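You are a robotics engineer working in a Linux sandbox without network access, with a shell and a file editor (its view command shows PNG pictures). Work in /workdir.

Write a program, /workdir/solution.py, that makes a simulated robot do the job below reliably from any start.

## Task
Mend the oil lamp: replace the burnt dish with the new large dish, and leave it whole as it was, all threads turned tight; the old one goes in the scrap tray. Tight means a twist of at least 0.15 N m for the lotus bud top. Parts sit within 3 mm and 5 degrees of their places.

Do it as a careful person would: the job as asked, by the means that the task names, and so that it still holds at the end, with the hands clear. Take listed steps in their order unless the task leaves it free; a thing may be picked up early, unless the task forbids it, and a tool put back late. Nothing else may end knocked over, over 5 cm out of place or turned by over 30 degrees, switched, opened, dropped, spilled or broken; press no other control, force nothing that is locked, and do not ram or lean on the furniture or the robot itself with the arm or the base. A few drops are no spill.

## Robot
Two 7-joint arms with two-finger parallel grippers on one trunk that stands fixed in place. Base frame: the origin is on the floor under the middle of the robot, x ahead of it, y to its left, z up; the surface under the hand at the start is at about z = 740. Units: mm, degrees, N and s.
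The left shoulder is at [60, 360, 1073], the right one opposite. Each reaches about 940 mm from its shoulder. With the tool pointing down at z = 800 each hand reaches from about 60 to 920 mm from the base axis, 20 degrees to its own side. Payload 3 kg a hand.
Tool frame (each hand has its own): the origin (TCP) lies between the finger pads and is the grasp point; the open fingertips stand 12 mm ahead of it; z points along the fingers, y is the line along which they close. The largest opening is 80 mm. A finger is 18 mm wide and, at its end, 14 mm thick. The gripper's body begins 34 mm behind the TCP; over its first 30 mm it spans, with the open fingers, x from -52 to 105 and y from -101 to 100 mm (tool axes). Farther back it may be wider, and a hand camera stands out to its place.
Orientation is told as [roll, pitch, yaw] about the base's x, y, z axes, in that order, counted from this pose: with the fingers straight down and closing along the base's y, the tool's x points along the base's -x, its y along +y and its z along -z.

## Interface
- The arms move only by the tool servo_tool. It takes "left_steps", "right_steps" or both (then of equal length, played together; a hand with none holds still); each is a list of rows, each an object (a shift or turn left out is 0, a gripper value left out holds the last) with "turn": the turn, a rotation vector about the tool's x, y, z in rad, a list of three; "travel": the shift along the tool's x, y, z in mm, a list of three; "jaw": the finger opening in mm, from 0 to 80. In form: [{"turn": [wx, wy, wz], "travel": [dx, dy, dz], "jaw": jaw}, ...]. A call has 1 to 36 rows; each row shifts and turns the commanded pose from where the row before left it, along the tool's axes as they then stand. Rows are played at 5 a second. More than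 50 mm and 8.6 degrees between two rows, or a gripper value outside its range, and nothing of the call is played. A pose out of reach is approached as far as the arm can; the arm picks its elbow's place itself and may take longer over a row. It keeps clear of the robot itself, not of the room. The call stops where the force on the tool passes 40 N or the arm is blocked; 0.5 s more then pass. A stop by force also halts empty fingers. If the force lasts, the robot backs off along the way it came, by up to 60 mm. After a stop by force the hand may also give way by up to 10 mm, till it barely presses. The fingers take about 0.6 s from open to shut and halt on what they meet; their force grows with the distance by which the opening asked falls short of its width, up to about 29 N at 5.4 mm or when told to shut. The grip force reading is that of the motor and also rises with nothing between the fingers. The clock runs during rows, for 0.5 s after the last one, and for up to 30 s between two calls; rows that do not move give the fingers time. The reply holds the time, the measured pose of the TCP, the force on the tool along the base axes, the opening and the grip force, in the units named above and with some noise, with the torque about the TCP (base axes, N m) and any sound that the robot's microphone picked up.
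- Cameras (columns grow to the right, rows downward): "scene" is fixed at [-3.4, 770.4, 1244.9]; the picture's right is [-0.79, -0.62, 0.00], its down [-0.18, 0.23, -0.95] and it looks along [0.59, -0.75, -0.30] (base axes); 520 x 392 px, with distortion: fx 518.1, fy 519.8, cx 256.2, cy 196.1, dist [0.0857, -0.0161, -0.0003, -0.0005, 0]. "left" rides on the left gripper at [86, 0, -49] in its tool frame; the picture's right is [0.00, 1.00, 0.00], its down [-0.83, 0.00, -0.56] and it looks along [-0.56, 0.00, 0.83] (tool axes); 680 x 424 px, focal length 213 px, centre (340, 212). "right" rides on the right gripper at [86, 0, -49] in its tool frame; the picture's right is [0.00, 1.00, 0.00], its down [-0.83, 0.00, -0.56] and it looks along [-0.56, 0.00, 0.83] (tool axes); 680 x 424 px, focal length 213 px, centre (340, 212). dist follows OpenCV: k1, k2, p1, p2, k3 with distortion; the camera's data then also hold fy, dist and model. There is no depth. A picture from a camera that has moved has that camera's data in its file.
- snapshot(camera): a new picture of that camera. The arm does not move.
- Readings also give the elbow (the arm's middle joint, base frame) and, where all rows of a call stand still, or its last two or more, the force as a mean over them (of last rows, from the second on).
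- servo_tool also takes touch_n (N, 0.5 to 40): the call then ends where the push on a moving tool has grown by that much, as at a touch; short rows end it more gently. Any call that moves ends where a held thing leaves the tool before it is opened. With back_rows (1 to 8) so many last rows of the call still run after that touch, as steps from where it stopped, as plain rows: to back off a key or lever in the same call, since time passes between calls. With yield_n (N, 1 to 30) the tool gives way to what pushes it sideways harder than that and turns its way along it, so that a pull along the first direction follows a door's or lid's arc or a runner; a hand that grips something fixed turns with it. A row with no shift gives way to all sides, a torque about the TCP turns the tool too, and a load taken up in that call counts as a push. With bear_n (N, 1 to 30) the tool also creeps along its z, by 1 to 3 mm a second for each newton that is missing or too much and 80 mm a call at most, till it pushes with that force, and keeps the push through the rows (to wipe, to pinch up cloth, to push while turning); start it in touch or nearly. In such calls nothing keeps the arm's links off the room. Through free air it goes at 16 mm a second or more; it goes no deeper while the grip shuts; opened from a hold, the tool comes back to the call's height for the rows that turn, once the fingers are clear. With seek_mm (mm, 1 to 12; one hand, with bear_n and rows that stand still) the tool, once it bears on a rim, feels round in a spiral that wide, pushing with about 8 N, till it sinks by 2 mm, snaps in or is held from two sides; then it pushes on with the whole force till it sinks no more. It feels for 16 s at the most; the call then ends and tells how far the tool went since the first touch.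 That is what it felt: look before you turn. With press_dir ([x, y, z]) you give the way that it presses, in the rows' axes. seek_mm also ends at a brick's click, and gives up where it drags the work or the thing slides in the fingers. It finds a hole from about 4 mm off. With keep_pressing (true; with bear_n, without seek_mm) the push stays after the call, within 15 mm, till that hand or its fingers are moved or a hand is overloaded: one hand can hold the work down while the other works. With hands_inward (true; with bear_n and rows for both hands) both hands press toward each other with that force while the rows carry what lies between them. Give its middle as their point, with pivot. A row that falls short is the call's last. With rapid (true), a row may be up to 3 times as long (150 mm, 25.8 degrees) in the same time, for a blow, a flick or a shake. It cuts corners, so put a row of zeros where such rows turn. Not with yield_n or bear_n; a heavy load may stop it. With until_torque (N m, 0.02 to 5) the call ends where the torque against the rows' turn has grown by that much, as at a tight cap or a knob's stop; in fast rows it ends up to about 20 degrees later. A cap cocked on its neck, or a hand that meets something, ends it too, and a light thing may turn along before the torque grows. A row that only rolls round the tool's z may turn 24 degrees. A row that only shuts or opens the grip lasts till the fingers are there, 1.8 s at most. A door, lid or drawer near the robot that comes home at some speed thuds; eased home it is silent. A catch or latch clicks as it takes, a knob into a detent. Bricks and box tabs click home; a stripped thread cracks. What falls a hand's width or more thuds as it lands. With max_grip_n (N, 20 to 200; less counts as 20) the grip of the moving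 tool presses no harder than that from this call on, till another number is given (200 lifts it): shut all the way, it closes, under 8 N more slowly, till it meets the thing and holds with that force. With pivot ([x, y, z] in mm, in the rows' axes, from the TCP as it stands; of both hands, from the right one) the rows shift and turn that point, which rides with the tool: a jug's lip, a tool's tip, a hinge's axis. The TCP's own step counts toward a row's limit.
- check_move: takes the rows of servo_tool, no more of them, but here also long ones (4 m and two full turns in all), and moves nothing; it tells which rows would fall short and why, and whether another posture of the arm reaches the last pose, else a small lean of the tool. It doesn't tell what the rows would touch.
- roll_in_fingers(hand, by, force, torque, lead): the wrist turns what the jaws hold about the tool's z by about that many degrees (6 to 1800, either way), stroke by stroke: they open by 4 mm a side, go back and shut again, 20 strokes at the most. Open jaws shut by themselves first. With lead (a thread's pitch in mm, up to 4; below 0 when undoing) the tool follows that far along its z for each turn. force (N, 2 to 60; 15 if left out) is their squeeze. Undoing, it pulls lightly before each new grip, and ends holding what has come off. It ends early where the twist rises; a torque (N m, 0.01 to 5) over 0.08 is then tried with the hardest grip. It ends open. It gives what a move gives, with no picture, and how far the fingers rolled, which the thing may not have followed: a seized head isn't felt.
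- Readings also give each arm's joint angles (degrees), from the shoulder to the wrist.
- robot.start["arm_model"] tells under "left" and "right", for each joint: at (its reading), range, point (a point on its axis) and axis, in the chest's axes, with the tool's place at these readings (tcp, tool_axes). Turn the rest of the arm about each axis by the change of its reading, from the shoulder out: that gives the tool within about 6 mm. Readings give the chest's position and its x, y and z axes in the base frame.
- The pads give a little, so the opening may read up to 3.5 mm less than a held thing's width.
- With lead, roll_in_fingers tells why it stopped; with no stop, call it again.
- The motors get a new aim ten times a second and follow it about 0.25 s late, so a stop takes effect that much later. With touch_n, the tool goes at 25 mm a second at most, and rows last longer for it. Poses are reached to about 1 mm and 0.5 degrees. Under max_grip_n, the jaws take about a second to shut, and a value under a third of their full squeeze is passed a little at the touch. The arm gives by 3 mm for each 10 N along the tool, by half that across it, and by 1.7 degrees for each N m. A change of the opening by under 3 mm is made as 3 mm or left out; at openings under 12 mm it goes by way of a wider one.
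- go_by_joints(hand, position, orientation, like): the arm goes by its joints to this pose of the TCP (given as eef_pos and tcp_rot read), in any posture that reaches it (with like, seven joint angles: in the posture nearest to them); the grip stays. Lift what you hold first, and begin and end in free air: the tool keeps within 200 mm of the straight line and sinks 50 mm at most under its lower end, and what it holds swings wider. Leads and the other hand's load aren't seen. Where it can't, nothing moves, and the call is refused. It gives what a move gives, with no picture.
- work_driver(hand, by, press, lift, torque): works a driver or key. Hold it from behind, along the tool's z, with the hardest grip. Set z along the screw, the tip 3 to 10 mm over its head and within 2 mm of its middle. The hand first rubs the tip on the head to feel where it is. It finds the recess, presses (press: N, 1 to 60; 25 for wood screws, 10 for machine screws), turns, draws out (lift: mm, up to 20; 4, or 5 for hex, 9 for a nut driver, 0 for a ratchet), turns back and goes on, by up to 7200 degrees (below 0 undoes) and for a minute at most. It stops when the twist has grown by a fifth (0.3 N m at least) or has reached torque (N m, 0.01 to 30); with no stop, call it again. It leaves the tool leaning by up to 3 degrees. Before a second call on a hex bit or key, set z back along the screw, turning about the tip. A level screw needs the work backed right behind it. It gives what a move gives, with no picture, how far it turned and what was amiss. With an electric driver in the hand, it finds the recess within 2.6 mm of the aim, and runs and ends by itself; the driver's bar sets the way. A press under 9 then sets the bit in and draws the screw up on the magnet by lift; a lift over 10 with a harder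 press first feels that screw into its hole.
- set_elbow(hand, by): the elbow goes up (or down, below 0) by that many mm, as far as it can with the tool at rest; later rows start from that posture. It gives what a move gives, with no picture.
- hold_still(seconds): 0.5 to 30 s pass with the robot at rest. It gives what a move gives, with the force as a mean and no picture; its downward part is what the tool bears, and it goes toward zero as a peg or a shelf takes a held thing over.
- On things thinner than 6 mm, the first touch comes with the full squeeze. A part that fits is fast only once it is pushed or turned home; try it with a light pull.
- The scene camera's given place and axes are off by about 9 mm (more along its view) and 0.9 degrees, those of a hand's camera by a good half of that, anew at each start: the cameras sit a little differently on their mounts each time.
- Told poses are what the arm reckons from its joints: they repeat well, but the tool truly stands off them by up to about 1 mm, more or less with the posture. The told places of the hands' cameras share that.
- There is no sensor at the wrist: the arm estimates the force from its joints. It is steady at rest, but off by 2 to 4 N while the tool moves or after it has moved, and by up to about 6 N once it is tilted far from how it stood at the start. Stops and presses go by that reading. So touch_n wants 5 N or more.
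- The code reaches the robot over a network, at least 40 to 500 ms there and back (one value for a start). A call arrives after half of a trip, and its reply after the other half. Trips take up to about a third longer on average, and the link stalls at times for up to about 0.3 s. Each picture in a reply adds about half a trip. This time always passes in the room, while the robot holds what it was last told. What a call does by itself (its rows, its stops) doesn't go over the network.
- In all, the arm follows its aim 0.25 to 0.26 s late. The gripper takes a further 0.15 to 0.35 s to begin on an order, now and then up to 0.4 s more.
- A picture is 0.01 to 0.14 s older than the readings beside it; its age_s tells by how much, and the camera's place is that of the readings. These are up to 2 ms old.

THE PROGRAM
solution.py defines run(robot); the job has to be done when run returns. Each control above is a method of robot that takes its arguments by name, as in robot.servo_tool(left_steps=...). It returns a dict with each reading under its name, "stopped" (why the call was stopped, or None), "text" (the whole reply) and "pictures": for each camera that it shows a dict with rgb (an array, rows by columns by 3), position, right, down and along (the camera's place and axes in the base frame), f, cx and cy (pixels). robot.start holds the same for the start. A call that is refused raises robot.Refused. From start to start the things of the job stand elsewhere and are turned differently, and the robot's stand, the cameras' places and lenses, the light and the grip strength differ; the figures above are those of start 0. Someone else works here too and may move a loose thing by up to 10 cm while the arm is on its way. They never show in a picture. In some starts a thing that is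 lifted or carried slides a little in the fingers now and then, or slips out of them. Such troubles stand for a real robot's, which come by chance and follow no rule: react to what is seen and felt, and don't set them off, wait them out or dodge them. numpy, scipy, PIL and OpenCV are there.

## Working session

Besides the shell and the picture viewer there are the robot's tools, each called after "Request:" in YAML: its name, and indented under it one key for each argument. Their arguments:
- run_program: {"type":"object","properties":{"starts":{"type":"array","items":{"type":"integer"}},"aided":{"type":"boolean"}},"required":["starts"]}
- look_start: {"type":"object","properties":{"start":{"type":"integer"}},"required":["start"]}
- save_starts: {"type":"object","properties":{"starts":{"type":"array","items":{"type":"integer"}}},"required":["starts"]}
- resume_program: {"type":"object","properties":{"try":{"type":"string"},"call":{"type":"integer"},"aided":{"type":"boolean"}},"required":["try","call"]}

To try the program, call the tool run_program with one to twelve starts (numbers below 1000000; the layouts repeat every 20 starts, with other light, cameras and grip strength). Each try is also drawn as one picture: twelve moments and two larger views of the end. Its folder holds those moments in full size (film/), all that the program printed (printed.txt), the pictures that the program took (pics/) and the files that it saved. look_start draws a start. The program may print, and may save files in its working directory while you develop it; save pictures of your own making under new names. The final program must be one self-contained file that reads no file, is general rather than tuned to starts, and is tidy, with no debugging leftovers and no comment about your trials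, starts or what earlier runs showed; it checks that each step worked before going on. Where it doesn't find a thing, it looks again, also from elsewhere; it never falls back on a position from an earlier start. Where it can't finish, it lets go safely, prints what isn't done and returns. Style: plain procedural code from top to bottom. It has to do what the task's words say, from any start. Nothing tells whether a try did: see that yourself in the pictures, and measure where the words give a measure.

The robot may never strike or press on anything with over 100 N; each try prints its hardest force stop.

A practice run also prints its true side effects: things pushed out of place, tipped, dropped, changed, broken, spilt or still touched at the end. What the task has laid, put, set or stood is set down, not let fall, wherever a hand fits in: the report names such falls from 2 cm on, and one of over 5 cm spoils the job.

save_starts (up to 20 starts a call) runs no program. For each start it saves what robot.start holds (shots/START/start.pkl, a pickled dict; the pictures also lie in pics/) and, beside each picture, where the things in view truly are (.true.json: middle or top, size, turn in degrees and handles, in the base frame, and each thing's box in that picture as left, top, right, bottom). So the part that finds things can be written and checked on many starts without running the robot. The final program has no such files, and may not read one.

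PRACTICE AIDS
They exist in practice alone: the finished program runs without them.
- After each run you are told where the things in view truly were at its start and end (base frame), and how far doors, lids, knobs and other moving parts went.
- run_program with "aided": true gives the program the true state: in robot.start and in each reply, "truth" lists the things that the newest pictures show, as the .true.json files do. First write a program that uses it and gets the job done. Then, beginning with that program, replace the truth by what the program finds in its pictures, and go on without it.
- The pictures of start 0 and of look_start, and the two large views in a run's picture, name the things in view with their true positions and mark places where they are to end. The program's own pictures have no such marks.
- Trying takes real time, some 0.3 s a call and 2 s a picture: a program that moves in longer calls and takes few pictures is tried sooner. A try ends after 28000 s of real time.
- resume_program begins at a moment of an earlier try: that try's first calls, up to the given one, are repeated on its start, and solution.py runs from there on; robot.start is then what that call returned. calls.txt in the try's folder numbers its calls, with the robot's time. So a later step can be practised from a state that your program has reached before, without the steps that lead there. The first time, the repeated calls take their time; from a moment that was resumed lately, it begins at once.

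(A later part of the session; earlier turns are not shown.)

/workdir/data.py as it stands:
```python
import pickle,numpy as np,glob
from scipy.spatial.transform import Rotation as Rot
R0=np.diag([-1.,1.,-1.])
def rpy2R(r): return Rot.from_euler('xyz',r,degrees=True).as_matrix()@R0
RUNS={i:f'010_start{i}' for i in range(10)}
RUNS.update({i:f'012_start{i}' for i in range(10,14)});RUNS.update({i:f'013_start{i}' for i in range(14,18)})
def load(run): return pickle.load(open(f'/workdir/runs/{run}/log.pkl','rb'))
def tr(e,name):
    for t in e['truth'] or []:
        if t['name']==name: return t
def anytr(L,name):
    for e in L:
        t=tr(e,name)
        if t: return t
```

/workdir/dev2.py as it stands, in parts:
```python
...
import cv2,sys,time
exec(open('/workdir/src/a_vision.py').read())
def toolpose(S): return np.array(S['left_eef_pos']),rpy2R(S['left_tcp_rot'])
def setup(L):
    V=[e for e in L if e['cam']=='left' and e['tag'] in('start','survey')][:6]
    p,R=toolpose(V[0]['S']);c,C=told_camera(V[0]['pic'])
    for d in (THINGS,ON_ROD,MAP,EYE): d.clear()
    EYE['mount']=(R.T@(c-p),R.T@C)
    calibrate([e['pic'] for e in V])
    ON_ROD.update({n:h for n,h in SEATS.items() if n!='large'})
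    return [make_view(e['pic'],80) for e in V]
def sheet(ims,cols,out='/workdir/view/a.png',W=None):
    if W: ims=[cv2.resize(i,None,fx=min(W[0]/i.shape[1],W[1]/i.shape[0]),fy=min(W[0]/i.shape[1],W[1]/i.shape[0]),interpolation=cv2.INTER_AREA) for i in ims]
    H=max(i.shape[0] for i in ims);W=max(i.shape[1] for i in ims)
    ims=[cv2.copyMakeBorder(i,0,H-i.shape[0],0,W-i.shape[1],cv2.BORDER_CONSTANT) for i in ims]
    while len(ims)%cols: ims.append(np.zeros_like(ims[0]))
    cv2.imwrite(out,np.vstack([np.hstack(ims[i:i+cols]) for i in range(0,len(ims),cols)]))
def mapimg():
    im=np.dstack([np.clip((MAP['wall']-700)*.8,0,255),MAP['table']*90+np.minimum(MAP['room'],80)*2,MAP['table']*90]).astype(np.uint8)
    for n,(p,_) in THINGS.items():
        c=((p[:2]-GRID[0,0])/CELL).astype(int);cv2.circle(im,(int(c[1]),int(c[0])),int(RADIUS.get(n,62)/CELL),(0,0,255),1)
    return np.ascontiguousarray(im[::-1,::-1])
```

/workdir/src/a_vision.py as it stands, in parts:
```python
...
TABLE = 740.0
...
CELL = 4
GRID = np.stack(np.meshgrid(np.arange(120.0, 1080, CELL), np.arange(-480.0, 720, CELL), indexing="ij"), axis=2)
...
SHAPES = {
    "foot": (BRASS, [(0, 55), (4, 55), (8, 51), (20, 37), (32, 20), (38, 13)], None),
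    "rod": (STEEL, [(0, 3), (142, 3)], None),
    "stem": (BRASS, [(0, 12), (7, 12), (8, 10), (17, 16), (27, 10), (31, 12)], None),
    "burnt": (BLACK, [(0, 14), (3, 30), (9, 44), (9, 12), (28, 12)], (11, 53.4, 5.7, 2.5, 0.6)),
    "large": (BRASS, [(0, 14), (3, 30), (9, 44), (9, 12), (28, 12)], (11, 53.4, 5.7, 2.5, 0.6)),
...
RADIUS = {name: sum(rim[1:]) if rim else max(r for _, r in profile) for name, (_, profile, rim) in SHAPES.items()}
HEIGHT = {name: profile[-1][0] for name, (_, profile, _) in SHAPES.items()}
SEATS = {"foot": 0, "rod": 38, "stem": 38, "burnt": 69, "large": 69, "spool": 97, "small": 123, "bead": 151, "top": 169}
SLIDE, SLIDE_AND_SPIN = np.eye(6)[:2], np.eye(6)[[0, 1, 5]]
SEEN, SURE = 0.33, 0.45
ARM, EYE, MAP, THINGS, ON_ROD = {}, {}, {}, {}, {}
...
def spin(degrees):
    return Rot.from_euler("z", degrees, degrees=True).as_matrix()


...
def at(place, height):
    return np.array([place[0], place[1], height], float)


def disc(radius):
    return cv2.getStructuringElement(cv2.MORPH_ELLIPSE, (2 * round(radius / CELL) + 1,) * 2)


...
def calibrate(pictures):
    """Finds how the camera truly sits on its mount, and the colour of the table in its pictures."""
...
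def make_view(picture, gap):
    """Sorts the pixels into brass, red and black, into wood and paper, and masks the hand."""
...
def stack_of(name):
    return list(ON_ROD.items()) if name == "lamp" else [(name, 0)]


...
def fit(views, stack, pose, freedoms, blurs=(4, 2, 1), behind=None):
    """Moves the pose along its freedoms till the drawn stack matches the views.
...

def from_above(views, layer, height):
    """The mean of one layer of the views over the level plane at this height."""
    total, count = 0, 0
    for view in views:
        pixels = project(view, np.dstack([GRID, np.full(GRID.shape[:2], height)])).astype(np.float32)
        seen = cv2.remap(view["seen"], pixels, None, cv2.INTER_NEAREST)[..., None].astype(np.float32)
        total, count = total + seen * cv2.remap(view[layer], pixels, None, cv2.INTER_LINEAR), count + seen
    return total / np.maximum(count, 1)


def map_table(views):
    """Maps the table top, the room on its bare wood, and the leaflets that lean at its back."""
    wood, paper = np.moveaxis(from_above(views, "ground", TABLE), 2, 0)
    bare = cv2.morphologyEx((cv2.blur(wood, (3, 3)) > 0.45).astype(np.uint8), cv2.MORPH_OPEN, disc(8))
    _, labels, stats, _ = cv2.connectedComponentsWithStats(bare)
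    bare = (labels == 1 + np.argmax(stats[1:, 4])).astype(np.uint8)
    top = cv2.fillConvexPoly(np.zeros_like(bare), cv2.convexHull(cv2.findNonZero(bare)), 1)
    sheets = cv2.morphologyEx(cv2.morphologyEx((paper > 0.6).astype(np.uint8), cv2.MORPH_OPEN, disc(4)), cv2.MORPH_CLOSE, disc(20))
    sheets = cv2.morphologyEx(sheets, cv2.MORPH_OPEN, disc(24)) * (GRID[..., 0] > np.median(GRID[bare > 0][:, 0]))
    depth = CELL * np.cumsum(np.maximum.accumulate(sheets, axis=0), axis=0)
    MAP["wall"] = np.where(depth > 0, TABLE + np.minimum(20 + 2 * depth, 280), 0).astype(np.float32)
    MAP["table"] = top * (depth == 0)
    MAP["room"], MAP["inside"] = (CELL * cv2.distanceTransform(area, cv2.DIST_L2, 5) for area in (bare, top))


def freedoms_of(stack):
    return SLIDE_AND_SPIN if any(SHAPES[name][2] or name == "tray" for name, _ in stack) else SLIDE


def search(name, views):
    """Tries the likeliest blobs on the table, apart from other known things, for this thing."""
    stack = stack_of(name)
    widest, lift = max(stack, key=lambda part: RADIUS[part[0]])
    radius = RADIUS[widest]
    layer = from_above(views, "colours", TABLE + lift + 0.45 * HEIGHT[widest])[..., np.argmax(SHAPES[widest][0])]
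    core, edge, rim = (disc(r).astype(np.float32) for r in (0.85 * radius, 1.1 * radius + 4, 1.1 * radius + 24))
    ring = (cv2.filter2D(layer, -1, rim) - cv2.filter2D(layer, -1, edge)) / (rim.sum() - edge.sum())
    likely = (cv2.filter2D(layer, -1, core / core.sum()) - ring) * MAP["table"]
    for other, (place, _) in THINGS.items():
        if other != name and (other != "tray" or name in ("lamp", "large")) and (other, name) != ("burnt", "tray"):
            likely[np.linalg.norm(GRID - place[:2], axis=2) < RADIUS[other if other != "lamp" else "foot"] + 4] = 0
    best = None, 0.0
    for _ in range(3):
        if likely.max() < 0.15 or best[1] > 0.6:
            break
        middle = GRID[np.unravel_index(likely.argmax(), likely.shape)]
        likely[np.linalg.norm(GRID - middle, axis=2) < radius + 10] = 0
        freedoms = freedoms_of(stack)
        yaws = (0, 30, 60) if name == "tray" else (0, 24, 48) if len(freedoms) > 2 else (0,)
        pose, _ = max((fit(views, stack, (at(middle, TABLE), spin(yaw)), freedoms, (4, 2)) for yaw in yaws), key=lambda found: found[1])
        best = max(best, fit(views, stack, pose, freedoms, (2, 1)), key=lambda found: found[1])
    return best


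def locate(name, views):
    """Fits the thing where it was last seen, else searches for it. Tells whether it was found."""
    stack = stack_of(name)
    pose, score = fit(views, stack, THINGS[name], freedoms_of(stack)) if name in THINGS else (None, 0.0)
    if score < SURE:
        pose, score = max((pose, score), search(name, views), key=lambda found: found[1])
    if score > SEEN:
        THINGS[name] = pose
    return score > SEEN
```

View /workdir/view/a.png

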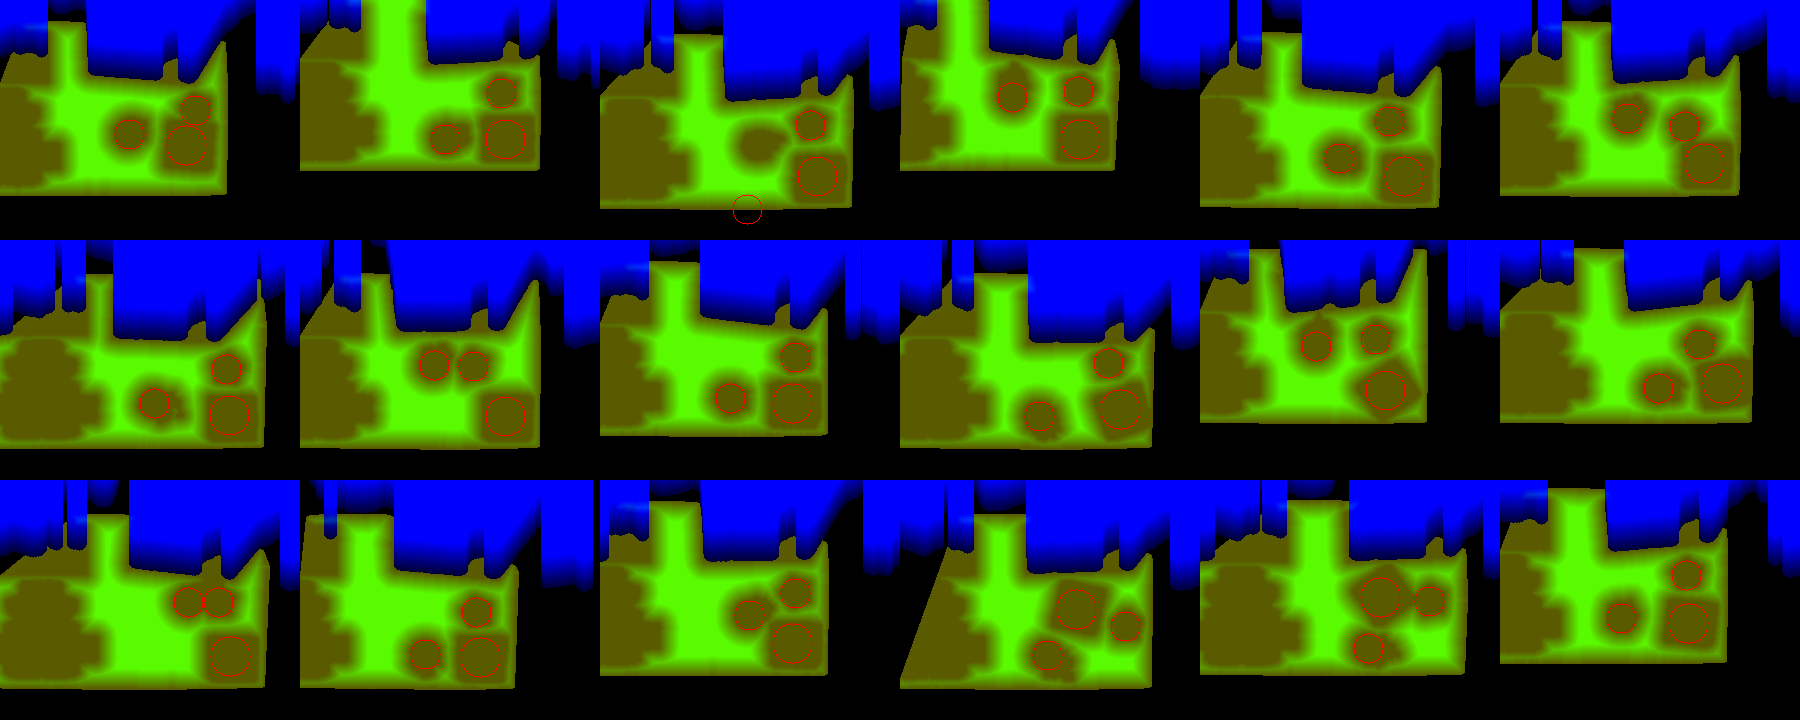

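```bash
cd /workdir && python - <<'E'
s=open('src/a_vision.py').read()
a=s.index('    sheets = cv2.morphologyEx(cv2.morphologyEx((paper');b=s.index('    depth = CELL')
s=s[:a]+'''    white = cv2.morphologyEx((paper > 0.6).astype(np.uint8), cv2.MORPH_OPEN, disc(4))
    white = cv2.morphologyEx(cv2.morphologyEx(white, cv2.MORPH_CLOSE, disc(20)), cv2.MORPH_OPEN, disc(16))
    white *= cv2.dilate(top, disc(20)) * (GRID[..., 0] > np.median(GRID[bare > 0][:, 0]))
    sheets = np.zeros_like(bare)
    for outline in cv2.findContours(white, cv2.RETR_EXTERNAL, cv2.CHAIN_APPROX_SIMPLE)[0]:
        if cv2.contourArea(outline) * CELL ** 2 > 5000:
            cv2.fillConvexPoly(sheets, cv2.convexHull(outline), 1)
'''+s[b:]
a=s.index('def search(');b=s.index('def locate(')
s=s[:a]+'''def blobs(views, name, lift):
    """How much each cell of the table looks like the middle of this part."""
    radius = RADIUS[name]
    layer = from_above(views, "colours", TABLE + lift + 0.45 * HEIGHT[name])[..., np.argmax(SHAPES[name][0])]
    core, edge, rim = (disc(r).astype(np.float32) for r in (0.85 * radius, 1.1 * radius + 4, 1.1 * radius + 24))
    ring = (cv2.filter2D(layer, -1, rim) - cv2.filter2D(layer, -1, edge)) / (rim.sum() - edge.sum())
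    return cv2.filter2D(layer, -1, core / core.sum()) - ring


def search(name, views):
    """Tries the likeliest blobs on the table, apart from other known things, for this thing."""
    stack, freedoms = stack_of(name), freedoms_of(stack_of(name))
    marks = [part for part in stack if len(stack) == 1 or RADIUS[part[0]] > 30]
    likely = np.mean([blobs(views, *part) for part in marks], axis=0) * MAP["table"] * (MAP["inside"] > 0.6 * RADIUS[name])
    for other, (place, _) in THINGS.items():
        if other != name and ("tray" not in (name, other) or "lamp" in (name, other)):
            likely[np.linalg.norm(GRID - place[:2], axis=2) < 0.8 * RADIUS[other] + 4] = 0
    yaws = (0, 30, 60) if name == "tray" else (0, 24, 48) if len(freedoms) > 2 else (0,)
    best = None, 0.0
    for _ in range(4):
        if best[1] > SURE or likely.max() < 0.08:
            break
        middle = GRID[np.unravel_index(likely.argmax(), likely.shape)]
        likely[np.linalg.norm(GRID - middle, axis=2) < RADIUS[name] + 10] = 0
        tries = [fit(views, stack, (at(middle, TABLE), spin(yaw)), freedoms, (4, 2)) for yaw in yaws]
        best = max(best, fit(views, stack, max(tries, key=score_of)[0], freedoms, (2, 1)), key=score_of)
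    return best


'''+s[b:]
s=s.replace('key=lambda found: found[1]','key=score_of').replace('def from_above(','def score_of(found):\n    return found[1]\n\n\ndef from_above(')
s=s.replace('HEIGHT = {name: profile[-1][0] for name, (_, profile, _) in SHAPES.items()}','HEIGHT = {name: profile[-1][0] for name, (_, profile, _) in SHAPES.items()}\nRADIUS["lamp"] = RADIUS["large"]')
open('src/a_vision.py','w').write(s)
E
cat > t8.py <<'E'
from dev2 import *
ims=[]
for s in range(18):
    L=load(RUNS[s]);t0=time.time();V=setup(L);t1=time.time();map_table(V);o=[]
    for n,tn,off in (('lamp','oil lamp foot',0),('tray','scrap',0),('large','large dish',5.9)):
        pose,sc=search(n,V[3:]);t=anytr(L,tn);c=np.array(t.get('centre',t.get('top')))[:2];a=np.radians(t['yaw']-90);c=c-off*np.array([np.cos(a),np.sin(a)])
        if pose is None: o.append(n+' NONE');continue
        THINGS[n]=pose;m=90 if n=='tray' else 72
        o.append(f"{n} {np.round(pose[0][:2]-c,1)} s{sc:.2f}")
    t2=time.time()
    C=[e for e in L if e['tag']=='lamp'][:3];c=np.array(anytr(L,'oil lamp foot')['centre'][:2])
    def errs(): return np.array([fit([make_view(e['pic'],e['S']['left_finger_gap'])],stack_of('lamp'),THINGS['lamp'],SLIDE_AND_SPIN)[0][0][:2]-c for e in C])
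    a=errs();r0=Rot.from_matrix(EYE['turn']).as_rotvec(degrees=True);s0=EYE['shift']
    calibrate([e['pic'] for e in L if e['cam']=='left' and e['tag'] in('start','survey')][:6]+[e['pic'] for e in C]) if 0 else None
    print(s,*o,f't {t2-t1:.1f}',a.round(1).tolist(),(r0-pickle.load(open('cal1.pkl','rb'))[s][1][3:6]).round(2))
    ims.append(mapimg())
sheet(ims,6)
E
python t8.py
```

```text
0 lamp [-0.3  0.7] s0.67 tray [1.4 1.9] s0.55 large [3.4 0.7] s0.64 t 2.3 [[-0.3, 0.7], [-0.2, 0.4]] [ 0.1   0.04 -0.04]
1 lamp [-0.5  0. ] s0.74 tray [ 0.6 -0.8] s0.63 large [ 1.3 -0.6] s0.70 t 2.8 [[-0.8, 0.3], [-0.3, 0.0]] [0.1  0.05 0.03]
2 lamp [-1.2 -1.1] s0.64 tray [ 3.7 -0.6] s0.52 large [ 0.5 -0.9] s0.64 t 2.4 [[-0.8, -1.3], [-0.3, -1.5]] [ 0.02  0.03 -0.07]
3 lamp [ 2.1 -0.3] s0.54 tray [ 2.8 -1.1] s0.55 large [ 3.5 -2.3] s0.59 t 1.9 [[1.2, -1.4], [2.0, -0.9]] [-0.08 -0.02  0.01]
4 lamp [0.2 1.7] s0.61 tray [3.4 0.8] s0.54 large [1.5 0.1] s0.59 t 2.9 [[-0.2, 1.2], [0.2, 0.4]] [-0.34 -0.3  -0.02]
5 lamp [0.1 1. ] s0.69 tray [3.1 0.4] s0.62 large [1.6 1.3] s0.66 t 2.7 [[-0.2, 0.5], [-0.1, 0.8]] [ 0.06 -0.06  0.01]
6 lamp [0.2 0.7] s0.70 tray [5.6 0.5] s0.52 large [4.1 0.7] s0.56 t 2.0 [[1.0, 0.4], [1.2, 0.5]] [0.07 0.14 0.02]
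7 lamp [ 1.4 -0.4] s0.73 tray [ 3.9 -1.3] s0.58 large [ 1.8 -0.2] s0.72 t 2.9 [[0.9, -0.4], [1.2, -0.2]] [0.07 0.04 0.1 ]
8 lamp [0.5 0.2] s0.68 tray [ 3.7 -0.4] s0.61 large [2.5 0.1] s0.67 t 2.3 [[0.6, -0.6], [0.9, -0.4]] [-0.01 -0.07 -0.08]
9 lamp [0.5 0.8] s0.71 tray [5.7 1.8] s0.60 large [2.3 0.1] s0.71 t 1.9 [[1.1, 0.3], [1.3, 0.6]] [-0.06 -0.02  0.03]
10 lamp [ 0.1 -0.8] s0.69 tray [1.9 0.5] s0.60 large [ 0.2 -1.4] s0.70 t 2.3 [[-0.6, -1.3], [-0.9, -1.0], [-0.4, -0.6]] [ 0.05 -0.03  0.01]
11 lamp [-0.1 -1.1] s0.61 tray [ 2.6 -0.9] s0.60 large [ 2.4 -0.9] s0.63 t 1.8 [[0.2, -1.2], [-0.1, -1.8], [-0.7, -1.2]] [ 0.03 -0.01 -0.09]
12 lamp [-0.6 -0.9] s0.63 tray [ 2.3 -1.8] s0.59 large [ 0.8 -1.9] s0.53 t 2.9 [[-1.4, -1.2], [-0.9, 0.4], [-0.1, 1.0]] [ 0.03 -0.01 -0.02]
13 lamp [-1.2  0.2] s0.69 tray [  1.1 614.1] s0.46 large [1.2 0.1] s0.68 t 1.5 [[-0.6, 0.5], [-0.1, 0.2], [-0.2, -0.2]] [ 0.05  0.03 -0.18]
14 lamp [ 1.9 -1.1] s0.61 tray [ 3.6 -1.4] s0.60 large [ 3.6 -1.5] s0.57 t 2.2 [[1.3, -0.3], [0.5, -1.1], [-0.1, -0.8]] [ 0.04 -0.07  0.07]
15 lamp [-1.1  0.2] s0.70 tray [-0.3  2.9] s0.57 large [-0.2  0.2] s0.62 t 1.7 [[-0.6, 0.3], [-0.2, 0.4], [0.0, 0.8]] [-0.01  0.04  0.11]
16 lamp [0.8 0. ] s0.74 tray [1.2 1.7] s0.55 large [ 3.5 -1.2] s0.64 t 1.8 [[1.3, -0.3], [0.3, -0.1], [0.0, 0.4]] [-0.06 -0.    0.05]
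17 lamp [0.1 1.7] s0.69 tray [1.5 0.8] s0.62 large [1.7 1.4] s0.70 t 2.1 [[-0.3, 0.9], [0.1, 1.4], [0.7, 0.8]] [-0.04 -0.06 -0.03]
```

View /workdir/view/a.png

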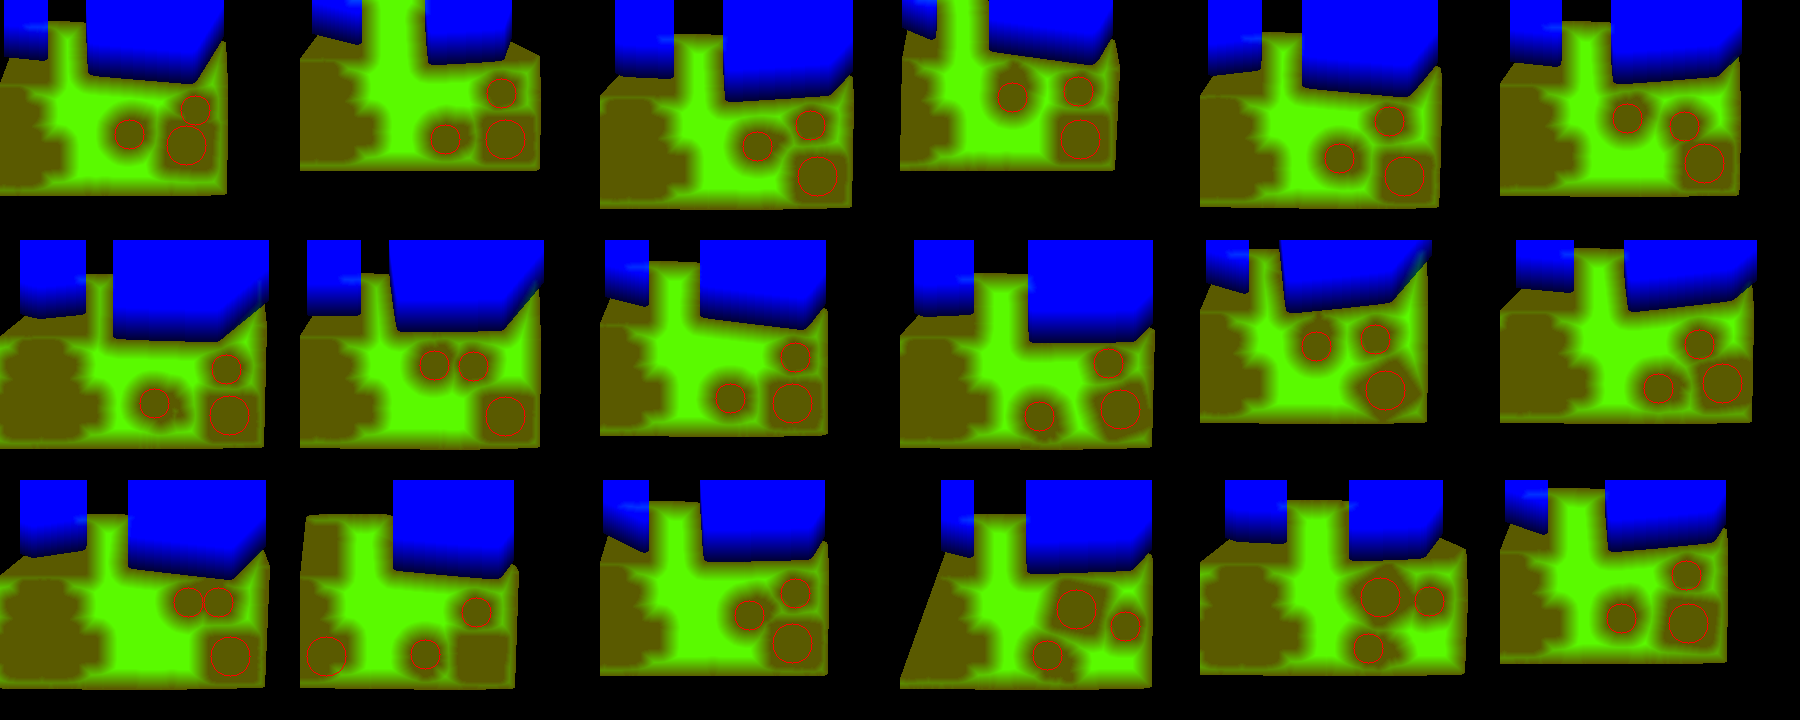

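```bash
cd /workdir && grep -rh "check_move\|would fall" e*.py | head -5 | cut -c1-250; grep -rhoi "'text': '[^']*'" runs/*/printed.txt | cut -c1-90 | sort | uniq -c | sort -rn | head -8; grep -rhoi "fall short': [^,]*," runs/*/printed.txt | cut -c1-40 | sort | uniq -c | head; grep -rh "FAR\|STOP" runs/*/printed.txt | cut -c1-330 | head -8
```

```text
    r=robot.check_move(left_steps=rows_to(*CMD['left'],np.array([700,-330,765.]),tilted(-60,40),step=2000,ang=200));print(r)
    r=robot.check_move(left_steps=rows_to(*CMD['left'],np.array([600,-150,765.]),tilted(40,40),step=2000,ang=200));print(r)
     10 'text': 'left hand would fall short: row 1 (row 1: joint 7 at its end (1 is at the shoulde
      9 'text': 'left hand would fall short: row 1 (row 1: joint 5, 6 at its end (1 is at the shou
      1 'text': 'left hand would fall short: row 1 (row 1: joint 6 at its end (1 is at the shoulde
      9 fall short': 'row 1 (row 1: joint 5,
      1 fall short': 'row 1 (row 1: joint 6 at i
     10 fall short': 'row 1 (row 1: joint 7 at i
STOP stopped in row 8 (left hand): the force on the tool changed by as much as was asked; the commanded pose now lies on the row's line, as far along as the tool got
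STOP stopped in row 7 (left hand): the force on the tool changed by as much as was asked; the commanded pose now lies on the row's line, as far along as the tool got
STOP stopped in row 2 (left hand): the force on the tool changed by as much as was asked; the commanded pose now lies on the row's line, as far along as the tool got
STOP stopped in row 3 (left hand): the force on the tool changed by as much as was asked; the commanded pose now lies on the row's line, as far along as the tool got
STOP stopped in row 6 (left hand): the force on the tool changed by as much as was asked; the commanded pose now lies on the row's line, as far along as the tool got
STOP stopped in row 6 (left hand): the force on the tool changed by as much as was asked; the commanded pose now lies on the row's line, as far along as the tool got
STOP stopped in row 5 (left hand): the force on the tool changed by as much as was asked; the commanded pose now lies on the row's line, as far along as the tool got
STOP stopped in row 4 (left hand): the force on the tool changed by as much as was asked; the commanded pose now lies on the row's line, as far along as the tool got
```

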